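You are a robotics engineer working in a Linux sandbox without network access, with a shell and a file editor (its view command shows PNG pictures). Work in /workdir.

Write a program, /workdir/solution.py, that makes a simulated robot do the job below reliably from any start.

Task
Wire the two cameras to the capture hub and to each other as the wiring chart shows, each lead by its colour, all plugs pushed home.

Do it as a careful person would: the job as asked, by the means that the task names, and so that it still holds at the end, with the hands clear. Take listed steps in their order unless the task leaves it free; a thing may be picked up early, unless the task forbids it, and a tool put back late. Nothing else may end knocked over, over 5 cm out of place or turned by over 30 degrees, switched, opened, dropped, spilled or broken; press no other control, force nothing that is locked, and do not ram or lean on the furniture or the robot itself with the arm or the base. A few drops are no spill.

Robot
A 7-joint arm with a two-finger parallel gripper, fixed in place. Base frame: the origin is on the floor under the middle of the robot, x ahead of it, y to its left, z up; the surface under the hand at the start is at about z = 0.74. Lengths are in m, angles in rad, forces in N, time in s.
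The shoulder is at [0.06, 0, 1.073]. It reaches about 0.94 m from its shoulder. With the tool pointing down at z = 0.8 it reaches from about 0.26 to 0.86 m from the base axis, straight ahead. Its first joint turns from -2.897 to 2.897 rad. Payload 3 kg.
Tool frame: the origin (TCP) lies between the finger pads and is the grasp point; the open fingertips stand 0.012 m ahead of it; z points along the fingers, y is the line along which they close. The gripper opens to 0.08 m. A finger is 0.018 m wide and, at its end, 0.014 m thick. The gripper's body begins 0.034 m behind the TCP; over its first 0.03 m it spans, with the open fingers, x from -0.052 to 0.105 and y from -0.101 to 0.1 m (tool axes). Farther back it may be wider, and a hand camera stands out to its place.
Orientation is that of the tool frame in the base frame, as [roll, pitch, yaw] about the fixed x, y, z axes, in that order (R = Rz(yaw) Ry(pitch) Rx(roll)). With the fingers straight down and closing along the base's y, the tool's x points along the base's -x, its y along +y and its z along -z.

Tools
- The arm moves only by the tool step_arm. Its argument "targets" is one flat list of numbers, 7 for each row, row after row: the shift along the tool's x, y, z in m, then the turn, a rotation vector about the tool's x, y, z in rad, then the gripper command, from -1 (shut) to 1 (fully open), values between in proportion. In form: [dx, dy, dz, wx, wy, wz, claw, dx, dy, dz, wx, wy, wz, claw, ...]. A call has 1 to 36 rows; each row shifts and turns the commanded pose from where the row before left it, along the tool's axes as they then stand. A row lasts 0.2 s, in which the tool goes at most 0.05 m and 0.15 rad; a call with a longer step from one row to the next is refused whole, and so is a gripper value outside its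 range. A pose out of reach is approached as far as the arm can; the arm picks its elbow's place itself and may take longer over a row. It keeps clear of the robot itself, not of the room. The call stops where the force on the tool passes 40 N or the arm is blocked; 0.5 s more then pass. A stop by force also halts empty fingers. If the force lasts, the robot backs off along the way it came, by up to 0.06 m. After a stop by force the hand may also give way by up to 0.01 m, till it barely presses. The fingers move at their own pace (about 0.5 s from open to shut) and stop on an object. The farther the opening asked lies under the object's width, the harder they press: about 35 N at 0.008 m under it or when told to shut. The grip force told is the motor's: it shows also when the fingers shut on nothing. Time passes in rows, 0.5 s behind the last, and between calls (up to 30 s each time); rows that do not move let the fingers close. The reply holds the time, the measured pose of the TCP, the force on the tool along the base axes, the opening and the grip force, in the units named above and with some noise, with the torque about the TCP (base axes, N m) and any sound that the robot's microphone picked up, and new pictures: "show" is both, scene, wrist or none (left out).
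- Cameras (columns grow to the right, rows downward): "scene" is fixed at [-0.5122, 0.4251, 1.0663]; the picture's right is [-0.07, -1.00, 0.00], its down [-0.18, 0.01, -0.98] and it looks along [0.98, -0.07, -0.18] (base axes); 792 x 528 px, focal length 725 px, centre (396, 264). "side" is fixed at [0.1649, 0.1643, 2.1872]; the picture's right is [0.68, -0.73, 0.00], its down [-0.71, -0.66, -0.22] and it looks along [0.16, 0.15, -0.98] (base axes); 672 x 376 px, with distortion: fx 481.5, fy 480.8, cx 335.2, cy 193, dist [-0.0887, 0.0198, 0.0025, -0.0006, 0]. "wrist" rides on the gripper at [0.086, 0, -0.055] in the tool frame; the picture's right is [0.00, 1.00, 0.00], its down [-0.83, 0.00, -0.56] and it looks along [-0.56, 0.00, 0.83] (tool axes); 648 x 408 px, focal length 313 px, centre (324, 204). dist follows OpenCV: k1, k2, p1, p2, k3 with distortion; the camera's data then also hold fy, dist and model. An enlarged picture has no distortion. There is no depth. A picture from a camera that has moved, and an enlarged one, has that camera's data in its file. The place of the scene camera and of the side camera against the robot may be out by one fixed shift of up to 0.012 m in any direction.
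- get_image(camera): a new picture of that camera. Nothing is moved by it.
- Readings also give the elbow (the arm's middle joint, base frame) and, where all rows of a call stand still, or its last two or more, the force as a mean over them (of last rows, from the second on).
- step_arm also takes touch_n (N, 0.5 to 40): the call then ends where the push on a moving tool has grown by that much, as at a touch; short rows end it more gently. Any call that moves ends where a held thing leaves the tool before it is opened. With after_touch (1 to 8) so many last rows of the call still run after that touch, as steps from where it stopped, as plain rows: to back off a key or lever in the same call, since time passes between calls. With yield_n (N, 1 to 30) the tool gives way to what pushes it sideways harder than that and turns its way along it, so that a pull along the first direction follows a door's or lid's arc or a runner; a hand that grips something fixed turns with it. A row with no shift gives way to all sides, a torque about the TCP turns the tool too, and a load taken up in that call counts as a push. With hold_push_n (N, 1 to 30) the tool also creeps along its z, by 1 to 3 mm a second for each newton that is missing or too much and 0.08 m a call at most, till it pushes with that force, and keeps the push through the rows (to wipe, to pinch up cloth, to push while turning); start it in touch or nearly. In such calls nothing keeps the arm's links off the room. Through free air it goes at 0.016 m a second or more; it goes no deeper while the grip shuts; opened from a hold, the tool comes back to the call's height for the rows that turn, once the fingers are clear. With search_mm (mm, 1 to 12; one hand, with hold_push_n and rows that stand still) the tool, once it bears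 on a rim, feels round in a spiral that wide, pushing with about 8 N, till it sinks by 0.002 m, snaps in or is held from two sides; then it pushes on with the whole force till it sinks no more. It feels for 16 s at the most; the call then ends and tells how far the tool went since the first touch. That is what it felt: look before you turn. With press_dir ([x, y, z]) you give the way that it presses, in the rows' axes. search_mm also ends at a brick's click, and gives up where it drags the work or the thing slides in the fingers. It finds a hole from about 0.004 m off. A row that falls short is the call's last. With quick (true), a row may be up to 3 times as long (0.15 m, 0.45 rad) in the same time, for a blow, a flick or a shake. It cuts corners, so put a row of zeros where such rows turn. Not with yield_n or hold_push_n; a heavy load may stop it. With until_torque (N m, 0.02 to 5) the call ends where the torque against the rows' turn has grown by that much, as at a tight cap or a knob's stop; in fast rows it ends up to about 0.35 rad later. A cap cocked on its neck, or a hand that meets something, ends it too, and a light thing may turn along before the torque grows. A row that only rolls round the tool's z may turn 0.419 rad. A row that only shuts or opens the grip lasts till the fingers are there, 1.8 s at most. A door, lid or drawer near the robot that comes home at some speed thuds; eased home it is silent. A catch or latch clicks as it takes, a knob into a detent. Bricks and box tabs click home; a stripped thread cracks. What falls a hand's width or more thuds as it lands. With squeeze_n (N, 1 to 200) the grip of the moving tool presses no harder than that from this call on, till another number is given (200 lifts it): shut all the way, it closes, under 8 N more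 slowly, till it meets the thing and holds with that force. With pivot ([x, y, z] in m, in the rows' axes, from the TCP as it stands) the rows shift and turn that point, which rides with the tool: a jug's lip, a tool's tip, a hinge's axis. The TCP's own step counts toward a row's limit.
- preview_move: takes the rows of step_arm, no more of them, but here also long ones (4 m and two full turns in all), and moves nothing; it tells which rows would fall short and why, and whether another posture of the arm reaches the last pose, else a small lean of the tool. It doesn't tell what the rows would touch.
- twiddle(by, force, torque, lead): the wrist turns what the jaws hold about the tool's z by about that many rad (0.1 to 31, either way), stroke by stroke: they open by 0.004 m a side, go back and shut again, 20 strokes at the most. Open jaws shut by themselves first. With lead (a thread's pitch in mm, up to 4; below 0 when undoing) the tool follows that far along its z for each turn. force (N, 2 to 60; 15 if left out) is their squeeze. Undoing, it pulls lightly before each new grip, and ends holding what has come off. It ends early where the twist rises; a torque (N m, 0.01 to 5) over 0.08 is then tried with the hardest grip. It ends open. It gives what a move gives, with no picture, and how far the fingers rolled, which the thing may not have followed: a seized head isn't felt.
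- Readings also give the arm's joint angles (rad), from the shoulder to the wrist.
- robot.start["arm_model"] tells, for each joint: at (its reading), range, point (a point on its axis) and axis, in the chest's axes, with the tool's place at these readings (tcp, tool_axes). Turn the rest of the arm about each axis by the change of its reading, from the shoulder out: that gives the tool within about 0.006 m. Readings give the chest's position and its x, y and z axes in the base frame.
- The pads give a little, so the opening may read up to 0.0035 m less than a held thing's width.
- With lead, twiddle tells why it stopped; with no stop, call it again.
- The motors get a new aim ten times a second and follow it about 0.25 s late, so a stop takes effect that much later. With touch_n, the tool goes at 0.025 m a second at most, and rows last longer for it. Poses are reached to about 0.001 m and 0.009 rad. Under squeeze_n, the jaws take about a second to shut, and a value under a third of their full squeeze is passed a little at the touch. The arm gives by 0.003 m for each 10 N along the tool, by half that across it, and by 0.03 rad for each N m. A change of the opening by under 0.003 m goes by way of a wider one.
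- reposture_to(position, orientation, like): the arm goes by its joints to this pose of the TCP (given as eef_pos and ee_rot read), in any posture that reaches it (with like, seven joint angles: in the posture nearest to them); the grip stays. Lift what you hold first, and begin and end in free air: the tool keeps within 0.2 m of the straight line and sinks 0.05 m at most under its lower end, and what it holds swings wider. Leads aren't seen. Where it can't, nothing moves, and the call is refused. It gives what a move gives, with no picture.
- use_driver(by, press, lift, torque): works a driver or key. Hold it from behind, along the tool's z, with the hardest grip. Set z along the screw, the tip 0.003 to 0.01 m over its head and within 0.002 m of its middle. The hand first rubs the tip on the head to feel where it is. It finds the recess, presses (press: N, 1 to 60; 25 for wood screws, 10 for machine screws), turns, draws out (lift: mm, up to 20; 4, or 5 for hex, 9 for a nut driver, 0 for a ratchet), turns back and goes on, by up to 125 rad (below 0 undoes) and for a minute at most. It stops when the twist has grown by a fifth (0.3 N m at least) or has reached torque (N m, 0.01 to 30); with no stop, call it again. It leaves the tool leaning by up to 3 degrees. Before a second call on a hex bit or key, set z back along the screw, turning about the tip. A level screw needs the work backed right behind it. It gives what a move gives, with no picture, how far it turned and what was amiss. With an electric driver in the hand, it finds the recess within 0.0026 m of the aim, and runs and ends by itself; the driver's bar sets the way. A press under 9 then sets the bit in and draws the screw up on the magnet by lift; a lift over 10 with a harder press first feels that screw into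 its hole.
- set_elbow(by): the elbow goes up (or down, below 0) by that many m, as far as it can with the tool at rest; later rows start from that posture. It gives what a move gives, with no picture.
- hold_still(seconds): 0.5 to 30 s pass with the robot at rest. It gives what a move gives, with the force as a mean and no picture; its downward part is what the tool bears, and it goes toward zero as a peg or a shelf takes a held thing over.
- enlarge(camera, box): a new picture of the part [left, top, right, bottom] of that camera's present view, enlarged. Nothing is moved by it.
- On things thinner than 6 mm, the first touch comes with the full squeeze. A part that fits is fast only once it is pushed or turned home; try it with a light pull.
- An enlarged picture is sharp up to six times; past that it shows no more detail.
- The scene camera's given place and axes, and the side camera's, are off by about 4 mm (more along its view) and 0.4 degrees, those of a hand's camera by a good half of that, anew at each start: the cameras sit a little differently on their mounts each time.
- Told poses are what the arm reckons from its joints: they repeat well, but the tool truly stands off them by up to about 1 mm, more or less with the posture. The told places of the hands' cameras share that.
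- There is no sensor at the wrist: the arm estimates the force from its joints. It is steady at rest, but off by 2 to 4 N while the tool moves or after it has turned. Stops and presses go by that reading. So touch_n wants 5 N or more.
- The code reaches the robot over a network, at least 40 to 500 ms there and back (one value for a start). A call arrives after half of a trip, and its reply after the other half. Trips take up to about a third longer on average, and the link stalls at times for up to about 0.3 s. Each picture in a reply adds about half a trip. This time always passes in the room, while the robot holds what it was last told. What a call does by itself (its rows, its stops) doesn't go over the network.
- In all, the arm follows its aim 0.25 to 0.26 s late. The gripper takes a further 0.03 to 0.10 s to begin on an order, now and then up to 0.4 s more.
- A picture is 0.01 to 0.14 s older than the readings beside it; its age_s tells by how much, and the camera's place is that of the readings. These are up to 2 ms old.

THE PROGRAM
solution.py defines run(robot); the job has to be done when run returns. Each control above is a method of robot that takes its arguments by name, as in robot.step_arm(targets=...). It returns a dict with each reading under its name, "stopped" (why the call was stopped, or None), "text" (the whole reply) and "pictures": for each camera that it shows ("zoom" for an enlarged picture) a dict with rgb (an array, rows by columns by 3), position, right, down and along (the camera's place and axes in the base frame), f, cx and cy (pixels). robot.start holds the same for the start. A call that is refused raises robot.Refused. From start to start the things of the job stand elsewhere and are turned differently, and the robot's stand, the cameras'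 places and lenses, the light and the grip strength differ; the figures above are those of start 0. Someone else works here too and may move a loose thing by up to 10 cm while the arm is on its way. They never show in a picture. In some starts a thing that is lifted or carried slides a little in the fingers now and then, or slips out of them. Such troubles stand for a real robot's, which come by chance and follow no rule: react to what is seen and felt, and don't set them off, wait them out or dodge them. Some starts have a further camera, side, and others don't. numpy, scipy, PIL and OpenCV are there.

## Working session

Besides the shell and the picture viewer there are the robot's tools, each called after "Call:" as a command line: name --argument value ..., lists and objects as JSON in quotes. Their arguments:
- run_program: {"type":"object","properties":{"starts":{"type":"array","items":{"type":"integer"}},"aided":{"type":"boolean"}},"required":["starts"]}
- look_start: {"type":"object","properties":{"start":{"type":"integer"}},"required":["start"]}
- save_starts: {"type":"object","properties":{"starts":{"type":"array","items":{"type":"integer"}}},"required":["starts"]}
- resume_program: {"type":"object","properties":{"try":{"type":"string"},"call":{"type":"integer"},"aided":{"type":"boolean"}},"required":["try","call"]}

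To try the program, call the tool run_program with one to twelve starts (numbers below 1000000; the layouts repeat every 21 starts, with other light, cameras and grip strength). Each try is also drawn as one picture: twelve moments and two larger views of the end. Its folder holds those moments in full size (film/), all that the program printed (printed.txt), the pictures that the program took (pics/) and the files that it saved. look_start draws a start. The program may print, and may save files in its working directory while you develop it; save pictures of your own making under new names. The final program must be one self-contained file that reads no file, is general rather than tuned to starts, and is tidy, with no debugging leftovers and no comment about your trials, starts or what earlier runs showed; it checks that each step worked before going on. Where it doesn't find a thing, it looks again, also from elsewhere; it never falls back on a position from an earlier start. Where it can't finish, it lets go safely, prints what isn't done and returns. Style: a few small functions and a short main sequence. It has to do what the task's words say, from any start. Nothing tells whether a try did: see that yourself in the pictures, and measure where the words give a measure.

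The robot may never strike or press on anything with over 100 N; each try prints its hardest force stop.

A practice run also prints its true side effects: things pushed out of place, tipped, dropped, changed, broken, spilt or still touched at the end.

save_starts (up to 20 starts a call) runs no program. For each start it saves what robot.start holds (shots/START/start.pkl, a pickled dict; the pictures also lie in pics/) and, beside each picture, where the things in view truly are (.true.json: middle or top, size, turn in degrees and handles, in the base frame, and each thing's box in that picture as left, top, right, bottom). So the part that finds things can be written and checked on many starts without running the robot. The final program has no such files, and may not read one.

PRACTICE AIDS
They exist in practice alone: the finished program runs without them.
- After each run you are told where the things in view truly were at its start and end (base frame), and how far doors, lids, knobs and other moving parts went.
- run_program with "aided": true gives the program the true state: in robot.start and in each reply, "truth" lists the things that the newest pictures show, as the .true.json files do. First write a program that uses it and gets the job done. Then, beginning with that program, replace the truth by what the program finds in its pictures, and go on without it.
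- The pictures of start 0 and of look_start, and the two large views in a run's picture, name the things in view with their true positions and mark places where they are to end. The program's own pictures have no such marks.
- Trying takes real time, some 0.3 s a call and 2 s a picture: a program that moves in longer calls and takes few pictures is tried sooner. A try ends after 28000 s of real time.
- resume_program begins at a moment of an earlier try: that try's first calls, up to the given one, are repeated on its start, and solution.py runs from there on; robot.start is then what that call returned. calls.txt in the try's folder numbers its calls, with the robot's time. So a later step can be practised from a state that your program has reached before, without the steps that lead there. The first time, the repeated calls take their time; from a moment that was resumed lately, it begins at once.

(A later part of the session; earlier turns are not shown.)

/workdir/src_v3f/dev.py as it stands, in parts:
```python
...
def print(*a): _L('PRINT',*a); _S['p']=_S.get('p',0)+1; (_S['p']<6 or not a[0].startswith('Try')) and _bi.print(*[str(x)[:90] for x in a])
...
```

Call:
run_program --starts '[348,349,350,351,352,353,354,355,356]'

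```text
start 348: the program ran to its end; ended at 529 s after 319 calls; force stops 0; side effects: none; picture: runs/041_start348/film.png
truly, at the start (base frame, m): red lead middle [0.183, 0.596, 0.742]; red plug middle [0.156, 0.696, 0.746], turned -11.0 degrees; red plug middle [0.246, 0.678, 0.746], turned -11.0 degrees; blue lead middle [0.344, 0.606, 0.743]; blue plug middle [0.345, 0.716, 0.746], turned -30.0 degrees; blue plug middle [0.44, 0.66, 0.746], turned -30.0 degrees; yellow lead middle [0.373, 0.467, 0.743]; yellow plug middle [0.348, 0.646, 0.746], turned -42.0 degrees; yellow plug middle [0.553, 0.46, 0.746], turned -42.0 degrees; green lead middle [0.5, 0.262, 0.741]; green plug middle [0.498, 0.372, 0.746], turned -29.0 degrees; green plug middle [0.595, 0.319, 0.746], turned -29.0 degrees; black lead middle [0.74, 0.168, 0.743]; black plug middle [0.801, 0.251, 0.746], turned -63.0 degrees; black plug middle [0.843, 0.169, 0.746], turned -63.0 degrees
truly, at the end (base frame, m): red lead middle [0.413, 0.581, 0.776]; red plug middle [0.422, 0.695, 0.791], turned -45.0 degrees; red plug middle [0.526, 0.591, 0.79], turned -45.0 degrees; blue lead middle [0.439, 0.551, 0.772]; blue plug middle [0.445, 0.671, 0.79], turned -43.0 degrees; blue plug middle [0.557, 0.56, 0.79], turned -45.0 degrees; yellow lead middle [0.536, 0.458, 0.759]; yellow plug middle [0.47, 0.649, 0.79], turned -44.0 degrees; yellow plug middle [0.725, 0.395, 0.79], turned -45.0 degrees; green lead middle [0.581, 0.41, 0.773]; green plug middle [0.588, 0.528, 0.79], turned -45.0 degrees; green plug middle [0.7, 0.416, 0.79], turned -45.0 degrees; black lead middle [0.583, 0.405, 0.776]; black plug middle [0.619, 0.498, 0.79], turned -45.0 degrees; black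 plug middle [0.676, 0.44, 0.79], turned -45.0 degrees
All ten plugs are home.

start 349: the program ran to its end; ended at 705 s after 437 calls; force stops 0; side effects: none; picture: runs/041_start349/film.png
truly, at the start (base frame, m): red lead middle [0.264, 0.658, 0.743]; red plug middle [0.235, 0.757, 0.746], turned -10.0 degrees; red plug middle [0.326, 0.74, 0.746], turned -10.0 degrees; blue lead middle [0.272, 0.407, 0.743]; blue plug middle [0.298, 0.514, 0.746], turned -44.0 degrees; blue plug middle [0.378, 0.438, 0.746], turned -44.0 degrees; yellow lead middle [0.397, 0.393, 0.743]; yellow plug middle [0.4, 0.573, 0.746], turned -51.0 degrees; yellow plug middle [0.573, 0.358, 0.746], turned -51.0 degrees; green lead middle [0.567, 0.193, 0.743]; green plug middle [0.585, 0.301, 0.746], turned -40.0 degrees; green plug middle [0.669, 0.231, 0.746], turned -39.0 degrees; black lead middle [0.714, 0.073, 0.743]; black plug middle [0.732, 0.174, 0.746], turned -37.0 degrees; black plug middle [0.806, 0.119, 0.746], turned -37.0 degrees
truly, at the end (base frame, m): red lead middle [0.342, 0.511, 0.777]; red plug middle [0.351, 0.624, 0.79], turned -45.0 degrees; red plug middle [0.455, 0.52, 0.791], turned -46.0 degrees; blue lead middle [0.367, 0.482, 0.774]; blue plug middle [0.375, 0.6, 0.79], turned -44.0 degrees; blue plug middle [0.486, 0.489, 0.79], turned -45.0 degrees; yellow lead middle [0.465, 0.387, 0.759]; yellow plug middle [0.4, 0.579, 0.79], turned -44.0 degrees; yellow plug middle [0.654, 0.324, 0.79], turned -45.0 degrees; green lead middle [0.51, 0.339, 0.773]; green plug middle [0.517, 0.458, 0.79], turned -45.0 degrees; green plug middle [0.629, 0.346, 0.79], turned -45.0 degrees; black lead middle [0.513, 0.334,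 0.776]; black plug middle [0.548, 0.427, 0.79], turned -45.0 degrees; black plug middle [0.606, 0.37, 0.791], turned -45.0 degrees
All ten plugs are home.

start 350: the program ran to its end; ended at 578 s after 377 calls; force stops 0; side effects: none; picture: runs/041_start350/film.png
truly, at the start (base frame, m): red lead middle [0.195, 0.702, 0.743]; red plug middle [0.186, 0.805, 0.746], turned -21.0 degrees; red plug middle [0.272, 0.771, 0.746], turned -21.0 degrees; blue lead middle [0.169, 0.447, 0.742]; blue plug middle [0.2, 0.559, 0.746], turned -42.0 degrees; blue plug middle [0.275, 0.466, 0.747], turned -47.0 degrees; yellow lead middle [0.273, 0.409, 0.743]; yellow plug middle [0.303, 0.586, 0.746], turned -59.0 degrees; yellow plug middle [0.443, 0.348, 0.746], turned -59.0 degrees; green lead middle [0.451, 0.308, 0.743]; green plug middle [0.505, 0.403, 0.746], turned -59.0 degrees; green plug middle [0.561, 0.309, 0.746], turned -59.0 degrees; black lead middle [0.629, 0.234, 0.743]; black plug middle [0.712, 0.294, 0.746], turned -81.0 degrees; black plug middle [0.727, 0.204, 0.746], turned -81.0 degrees
truly, at the end (base frame, m): red lead middle [0.272, 0.581, 0.776]; red plug middle [0.28, 0.695, 0.79], turned -45.0 degrees; red plug middle [0.384, 0.591, 0.79], turned -45.0 degrees; blue lead middle [0.297, 0.551, 0.773]; blue plug middle [0.304, 0.671, 0.79], turned -43.0 degrees; blue plug middle [0.415, 0.56, 0.79], turned -46.0 degrees; yellow lead middle [0.396, 0.458, 0.758]; yellow plug middle [0.329, 0.65, 0.789], turned -44.0 degrees; yellow plug middle [0.583, 0.395, 0.79], turned -44.0 degrees; green lead middle [0.44, 0.41, 0.773]; green plug middle [0.446, 0.529, 0.79], turned -45.0 degrees; green plug middle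 [0.558, 0.416, 0.79], turned -45.0 degrees; black lead middle [0.442, 0.405, 0.775]; black plug middle [0.478, 0.498, 0.79], turned -45.0 degrees; black plug middle [0.535, 0.44, 0.79], turned -45.0 degrees
All ten plugs are home.

start 351: the program ran to its end; ended at 586 s after 348 calls; force stops 0; side effects: none; picture: runs/041_start351/film.png
truly, at the start (base frame, m): red lead middle [0.074, 0.611, 0.743]; red plug middle [0.13, 0.697, 0.746], turned -59.0 degrees; red plug middle [0.177, 0.618, 0.746], turned -59.0 degrees; blue lead middle [0.245, 0.492, 0.743]; blue plug middle [0.298, 0.588, 0.746], turned -59.0 degrees; blue plug middle [0.355, 0.494, 0.746], turned -59.0 degrees; yellow lead middle [0.467, 0.27, 0.743]; yellow plug middle [0.435, 0.447, 0.746], turned -40.0 degrees; yellow plug middle [0.647, 0.271, 0.746], turned -40.0 degrees; green lead middle [0.491, 0.15, 0.742]; green plug middle [0.528, 0.253, 0.746], turned -50.0 degrees; green plug middle [0.599, 0.169, 0.746], turned -50.0 degrees; black lead middle [0.655, 0.066, 0.743]; black plug middle [0.684, 0.165, 0.746], turned -43.0 degrees; black plug middle [0.752, 0.102, 0.746], turned -42.0 degrees
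truly, at the end (base frame, m): red lead middle [0.343, 0.51, 0.777]; red plug middle [0.351, 0.624, 0.79], turned -45.0 degrees; red plug middle [0.455, 0.52, 0.79], turned -45.0 degrees; blue lead middle [0.369, 0.48, 0.774]; blue plug middle [0.375, 0.6, 0.79], turned -43.0 degrees; blue plug middle [0.486, 0.489, 0.79], turned -45.0 degrees; yellow lead middle [0.463, 0.39, 0.758]; yellow plug middle [0.4, 0.579, 0.79], turned -43.0 degrees; yellow plug middle [0.654, 0.325, 0.79], turned -45.0 degrees; green lead middle [0.51, 0.339, 0.773]; green plug middle [0.517, 0.458, 0.79], turned -45.0 degrees; green plug middle [0.629, 0.346, 0.79], turned -44.0 degrees; black lead middle [0.512, 0.335, 0.775]; black plug middle [0.548, 0.427, 0.79], turned -45.0 degrees; black plug middle [0.606, 0.37, 0.79], turned -45.0 degrees
All ten plugs are home.

start 352: the program ran to its end; ended at 573 s after 348 calls; force stops 0; side effects: none; picture: runs/041_start352/film.png
truly, at the start (base frame, m): red lead middle [0.101, 0.636, 0.744]; red plug middle [0.138, 0.733, 0.746], turned -48.0 degrees; red plug middle [0.2, 0.664, 0.746], turned -47.0 degrees; blue lead middle [0.186, 0.618, 0.743]; blue plug middle [0.187, 0.728, 0.746], turned -31.0 degrees; blue plug middle [0.282, 0.672, 0.746], turned -31.0 degrees; yellow lead middle [0.373, 0.448, 0.743]; yellow plug middle [0.31, 0.616, 0.746], turned -30.0 degrees; yellow plug middle [0.55, 0.48, 0.746], turned -30.0 degrees; green lead middle [0.583, 0.27, 0.743]; green plug middle [0.551, 0.375, 0.746], turned -13.0 degrees; green plug middle [0.658, 0.35, 0.746], turned -13.0 degrees; black lead middle [0.727, 0.265, 0.743]; black plug middle [0.783, 0.352, 0.746], turned -60.0 degrees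; black plug middle [0.83, 0.272, 0.746], turned -60.0 degrees
truly, at the end (base frame, m): red lead middle [0.307, 0.616, 0.775]; red plug middle [0.316, 0.73, 0.79], turned -45.0 degrees; red plug middle [0.42, 0.626, 0.79], turned -45.0 degrees; blue lead middle [0.332, 0.587, 0.772]; blue plug middle [0.339, 0.706, 0.79], turned -44.0 degrees; blue plug middle [0.451, 0.595, 0.79], turned -45.0 degrees; yellow lead middle [0.43, 0.493, 0.759]; yellow plug middle [0.364, 0.685, 0.79], turned -43.0 degrees; yellow plug middle [0.619, 0.43, 0.79], turned -44.0 degrees; green lead middle [0.475, 0.445, 0.772]; green plug middle [0.482, 0.564, 0.79], turned -45.0 degrees; green plug middle [0.594, 0.452, 0.79], turned -44.0 degrees; black lead middle [0.478, 0.44, 0.774]; black plug middle [0.513, 0.533, 0.79], turned -45.0 degrees; black plug middle [0.57, 0.476, 0.79], turned -45.0 degrees
All ten plugs are home.

start 353: the program ran to its end; ended at 548 s after 319 calls; force stops 0; side effects: none; picture: runs/041_start353/film.png
truly, at the start (base frame, m): red lead middle [0.201, 0.55, 0.743]; red plug middle [0.21, 0.653, 0.746], turned -31.0 degrees; red plug middle [0.289, 0.605, 0.746], turned -31.0 degrees; blue lead middle [0.256, 0.671, 0.749]; blue plug middle [0.326, 0.752, 0.746], turned -68.0 degrees; blue plug middle [0.367, 0.65, 0.746], turned -68.0 degrees; yellow lead middle [0.403, 0.332, 0.742]; yellow plug middle [0.349, 0.504, 0.746], turned -33.0 degrees; yellow plug middle [0.581, 0.355, 0.746], turned -33.0 degrees; green lead middle [0.729, 0.214, 0.743]; green plug middle [0.722, 0.323, 0.746], turned -26.0 degrees; green plug middle [0.821, 0.275, 0.746], turned -26.0 degrees; black lead middle [0.676, 0.047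, 0.743]; black plug middle [0.654, 0.147, 0.746], turned -14.0 degrees; black plug middle [0.743, 0.125, 0.746], turned -14.0 degrees
truly, at the end (base frame, m): red lead middle [0.378, 0.545, 0.776]; red plug middle [0.387, 0.66, 0.79], turned -45.0 degrees; red plug middle [0.491, 0.556, 0.79], turned -45.0 degrees; blue lead middle [0.4, 0.519, 0.776]; blue plug middle [0.41, 0.636, 0.79], turned -44.0 degrees; blue plug middle [0.521, 0.524, 0.79], turned -45.0 degrees; yellow lead middle [0.501, 0.422, 0.759]; yellow plug middle [0.435, 0.614, 0.79], turned -44.0 degrees; yellow plug middle [0.689, 0.36, 0.79], turned -44.0 degrees; green lead middle [0.546, 0.374, 0.772]; green plug middle [0.553, 0.493, 0.789], turned -45.0 degrees; green plug middle [0.665, 0.381, 0.79], turned -44.0 degrees; black lead middle [0.547, 0.37, 0.777]; black plug middle [0.584, 0.462, 0.79], turned -45.0 degrees; black plug middle [0.641, 0.405, 0.791], turned -45.0 degrees
All ten plugs are home.

start 354: the program ran to its end; ended at 477 s after 319 calls; force stops 0; side effects: none; picture: runs/041_start354/film.png
truly, at the start (base frame, m): red lead middle [-0.029, 0.568, 0.74]; red plug middle [0.033, 0.65, 0.746], turned -63.0 degrees; red plug middle [0.075, 0.568, 0.746], turned -63.0 degrees; blue lead middle [0.139, 0.662, 0.743]; blue plug middle [0.196, 0.756, 0.746], turned -61.0 degrees; blue plug middle [0.249, 0.66, 0.746], turned -61.0 degrees; yellow lead middle [0.305, 0.313, 0.743]; yellow plug middle [0.25, 0.484, 0.746], turned -32.0 degrees; yellow plug middle [0.483, 0.336, 0.746], turned -32.0 degrees; green lead middle [0.555, 0.188, 0.743]; green plug middle [0.54, 0.28, 0.746], turned -10.0 degrees; green plug middle [0.648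, 0.261, 0.746], turned -10.0 degrees; black lead middle [0.531, 0.033, 0.742]; black plug middle [0.549, 0.134, 0.746], turned -36.0 degrees; black plug middle [0.623, 0.079, 0.746], turned -36.0 degrees
truly, at the end (base frame, m): red lead middle [0.272, 0.51, 0.778]; red plug middle [0.28, 0.624, 0.791], turned -45.0 degrees; red plug middle [0.384, 0.52, 0.79], turned -45.0 degrees; blue lead middle [0.297, 0.481, 0.774]; blue plug middle [0.304, 0.6, 0.79], turned -44.0 degrees; blue plug middle [0.415, 0.489, 0.79], turned -45.0 degrees; yellow lead middle [0.395, 0.387, 0.759]; yellow plug middle [0.329, 0.578, 0.79], turned -43.0 degrees; yellow plug middle [0.583, 0.324, 0.79], turned -44.0 degrees; green lead middle [0.431, 0.354, 0.773]; green plug middle [0.447, 0.458, 0.79], turned -45.0 degrees; green plug middle [0.558, 0.346, 0.79], turned -45.0 degrees; black lead middle [0.442, 0.334, 0.778]; black plug middle [0.478, 0.427, 0.791], turned -45.0 degrees; black plug middle [0.535, 0.369, 0.791], turned -45.0 degrees
All ten plugs are home.

start 355: the program ran to its end; ended at 695 s after 455 calls; force stops 0; side effects: none; picture: runs/041_start355/film.png
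truly, at the start (base frame, m): red lead middle [0.069, 0.477, 0.741]; red plug middle [0.104, 0.574, 0.746], turned -47.0 degrees; red plug middle [0.169, 0.506, 0.746], turned -46.0 degrees; blue lead middle [0.185, 0.553, 0.743]; blue plug middle [0.232, 0.668, 0.746], turned -70.0 degrees; blue plug middle [0.268, 0.564, 0.746], turned -71.0 degrees; yellow lead middle [0.284, 0.325, 0.743]; yellow plug middle [0.361, 0.491, 0.746], turned -74.0 degrees; yellow plug middle [0.428, 0.222, 0.746], turned -74.0 degrees; green lead middle [0.413, 0.203, 0.743]; green plug middle [0.423, 0.312, 0.746], turned -35.0 degrees; green plug middle [0.513, 0.248, 0.746], turned -35.0 degrees; black lead middle [0.635, 0.153, 0.743]; black plug middle [0.7, 0.233, 0.746], turned -65.0 degrees; black plug middle [0.738, 0.15, 0.746], turned -65.0 degrees
truly, at the end (base frame, m): red lead middle [0.307, 0.475, 0.775]; red plug middle [0.316, 0.589, 0.79], turned -45.0 degrees; red plug middle [0.42, 0.485, 0.79], turned -45.0 degrees; blue lead middle [0.354, 0.436, 0.767]; blue plug middle [0.339, 0.565, 0.79], turned -44.0 degrees; blue plug middle [0.451, 0.454, 0.79], turned -45.0 degrees; yellow lead middle [0.43, 0.35, 0.761]; yellow plug middle [0.364, 0.543, 0.79], turned -44.0 degrees; yellow plug middle [0.619, 0.289, 0.789], turned -45.0 degrees; green lead middle [0.475, 0.304, 0.773]; green plug middle [0.482, 0.422, 0.79], turned -45.0 degrees; green plug middle [0.594, 0.31, 0.79], turned -44.0 degrees; black lead middle [0.477, 0.299, 0.775]; black plug middle [0.513, 0.392, 0.79], turned -45.0 degrees; black plug middle [0.57, 0.334, 0.79], turned -45.0 degrees
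All ten plugs are home.

start 356: the program ran to its end; ended at 955 s after 576 calls; force stops 0; side effects: none; picture: runs/041_start356/film.png
truly, at the start (base frame, m): red lead middle [0.076, 0.522, 0.743]; red plug middle [0.103, 0.622, 0.746], turned -41.0 degrees; red plug middle [0.172, 0.561, 0.746], turned -41.0 degrees; blue lead middle [0.221, 0.413, 0.745]; blue plug middle [0.252, 0.518, 0.746], turned -47.0 degrees; blue plug middle [0.329, 0.438, 0.746], turned -47.0 degrees; yellow lead middle [0.242, 0.475, 0.743]; yellow plug middle [0.251, 0.654, 0.746], turned -53.0 degrees; yellow plug middle [0.416, 0.434, 0.746], turned -53.0 degrees; green lead middle [0.502, 0.256, 0.743]; green plug middle [0.549, 0.355, 0.746], turned -56.0 degrees; green plug middle [0.611, 0.264, 0.746], turned -56.0 degrees; black lead middle [0.646, 0.083, 0.743]; black plug middle [0.68, 0.18, 0.746], turned -46.0 degrees; black plug middle [0.744, 0.114, 0.746], turned -46.0 degrees
truly, at the end (base frame, m): red lead middle [0.272, 0.51, 0.777]; red plug middle [0.28, 0.624, 0.791], turned -45.0 degrees; red plug middle [0.384, 0.52, 0.79], turned -45.0 degrees; blue lead middle [0.297, 0.482, 0.77]; blue plug middle [0.303, 0.6, 0.789], turned -45.0 degrees; blue plug middle [0.415, 0.488, 0.791], turned -45.0 degrees; yellow lead middle [0.395, 0.388, 0.757]; yellow plug middle [0.329, 0.579, 0.79], turned -44.0 degrees; yellow plug middle [0.583, 0.324, 0.79], turned -44.0 degrees; green lead middle [0.439, 0.339, 0.773]; green plug middle [0.447, 0.458, 0.79], turned -45.0 degrees; green plug middle [0.558, 0.346, 0.79], turned -45.0 degrees; black lead middle [0.442, 0.334, 0.775]; black plug middle [0.478, 0.427, 0.79], turned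 -45.0 degrees; black plug middle [0.535, 0.37, 0.79], turned -45.0 degrees
Trying again: the hand was stopped (stopped in row 6: the held thing left the tool; the commanded pose is now the measured one).
All ten plugs are home.
```

```bash
cd /workdir; cmp solution.py runs/041_start356/solution.py && cmp solution.py final_v3f.py && echo "solution.py is the version that ran"; grep -nE "open\(|pickle|truth|debug|TODO" solution.py; python - <<'E'
import cv2,numpy as np,glob,re
rows=[]
for r in ('040_start336','040_start342','041_start356'):
    P=sorted(glob.glob(f'runs/{r}/pics/*.png'))[3:]
    s=''.join('z' if 'zoom' in p else 'w' for p in P)
    if r!='040_start336':
        m=[m for m in re.finditer(r'(?<=z)w+(?=zzz)',s[4:])][0]
        print(r,'wrist views since the last plug grip before the first seat check:',len(m[0]))
    L=[l.split() for l in open(f'runs/{r}/calls.txt') if l[0].isdigit()]
    t=''.join(l[3][0] for l in L)
    print(r,[len(x) for x in re.findall(r'g+',re.sub(r'(?<=g)s(?=g)','',t[:[m.start() for m in re.finditer('esese',t)][1]]))][-3:])
    Z=[p for p in P if 'zoom' in p][-3:]
    rows.append(np.hstack([cv2.resize(cv2.imread(p)[::-1,::-1][:200],None,fx=.65,fy=.65,interpolation=cv2.INTER_AREA) for p in Z]))
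cv2.imwrite('tmp/a.png',np.vstack(rows))
E
```

```text
solution.py is the version that ran
040_start336 [11, 8, 8]
040_start342 wrist views since the last plug grip before the first seat check: 8
040_start342 [8, 8, 8]
041_start356 wrist views since the last plug grip before the first seat check: 8
041_start356 [8, 8, 8]
```

View /workdir/tmp/a.png

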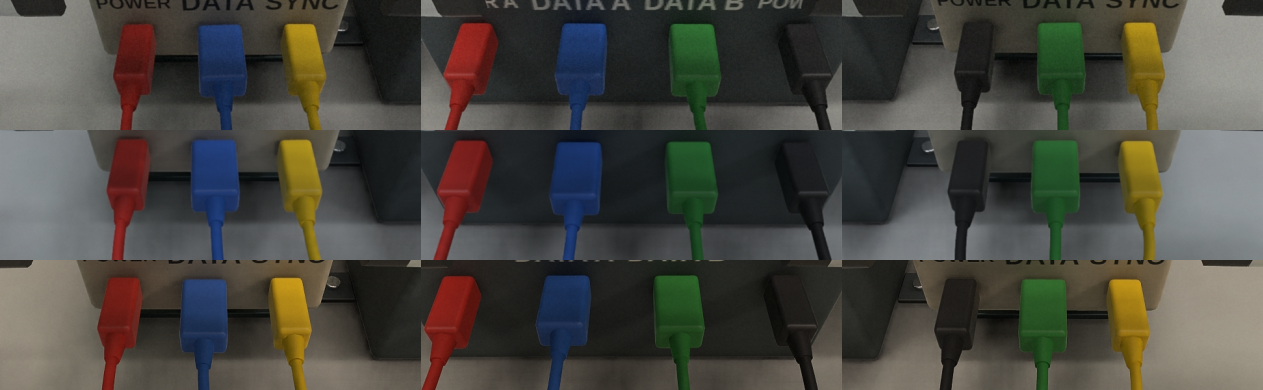

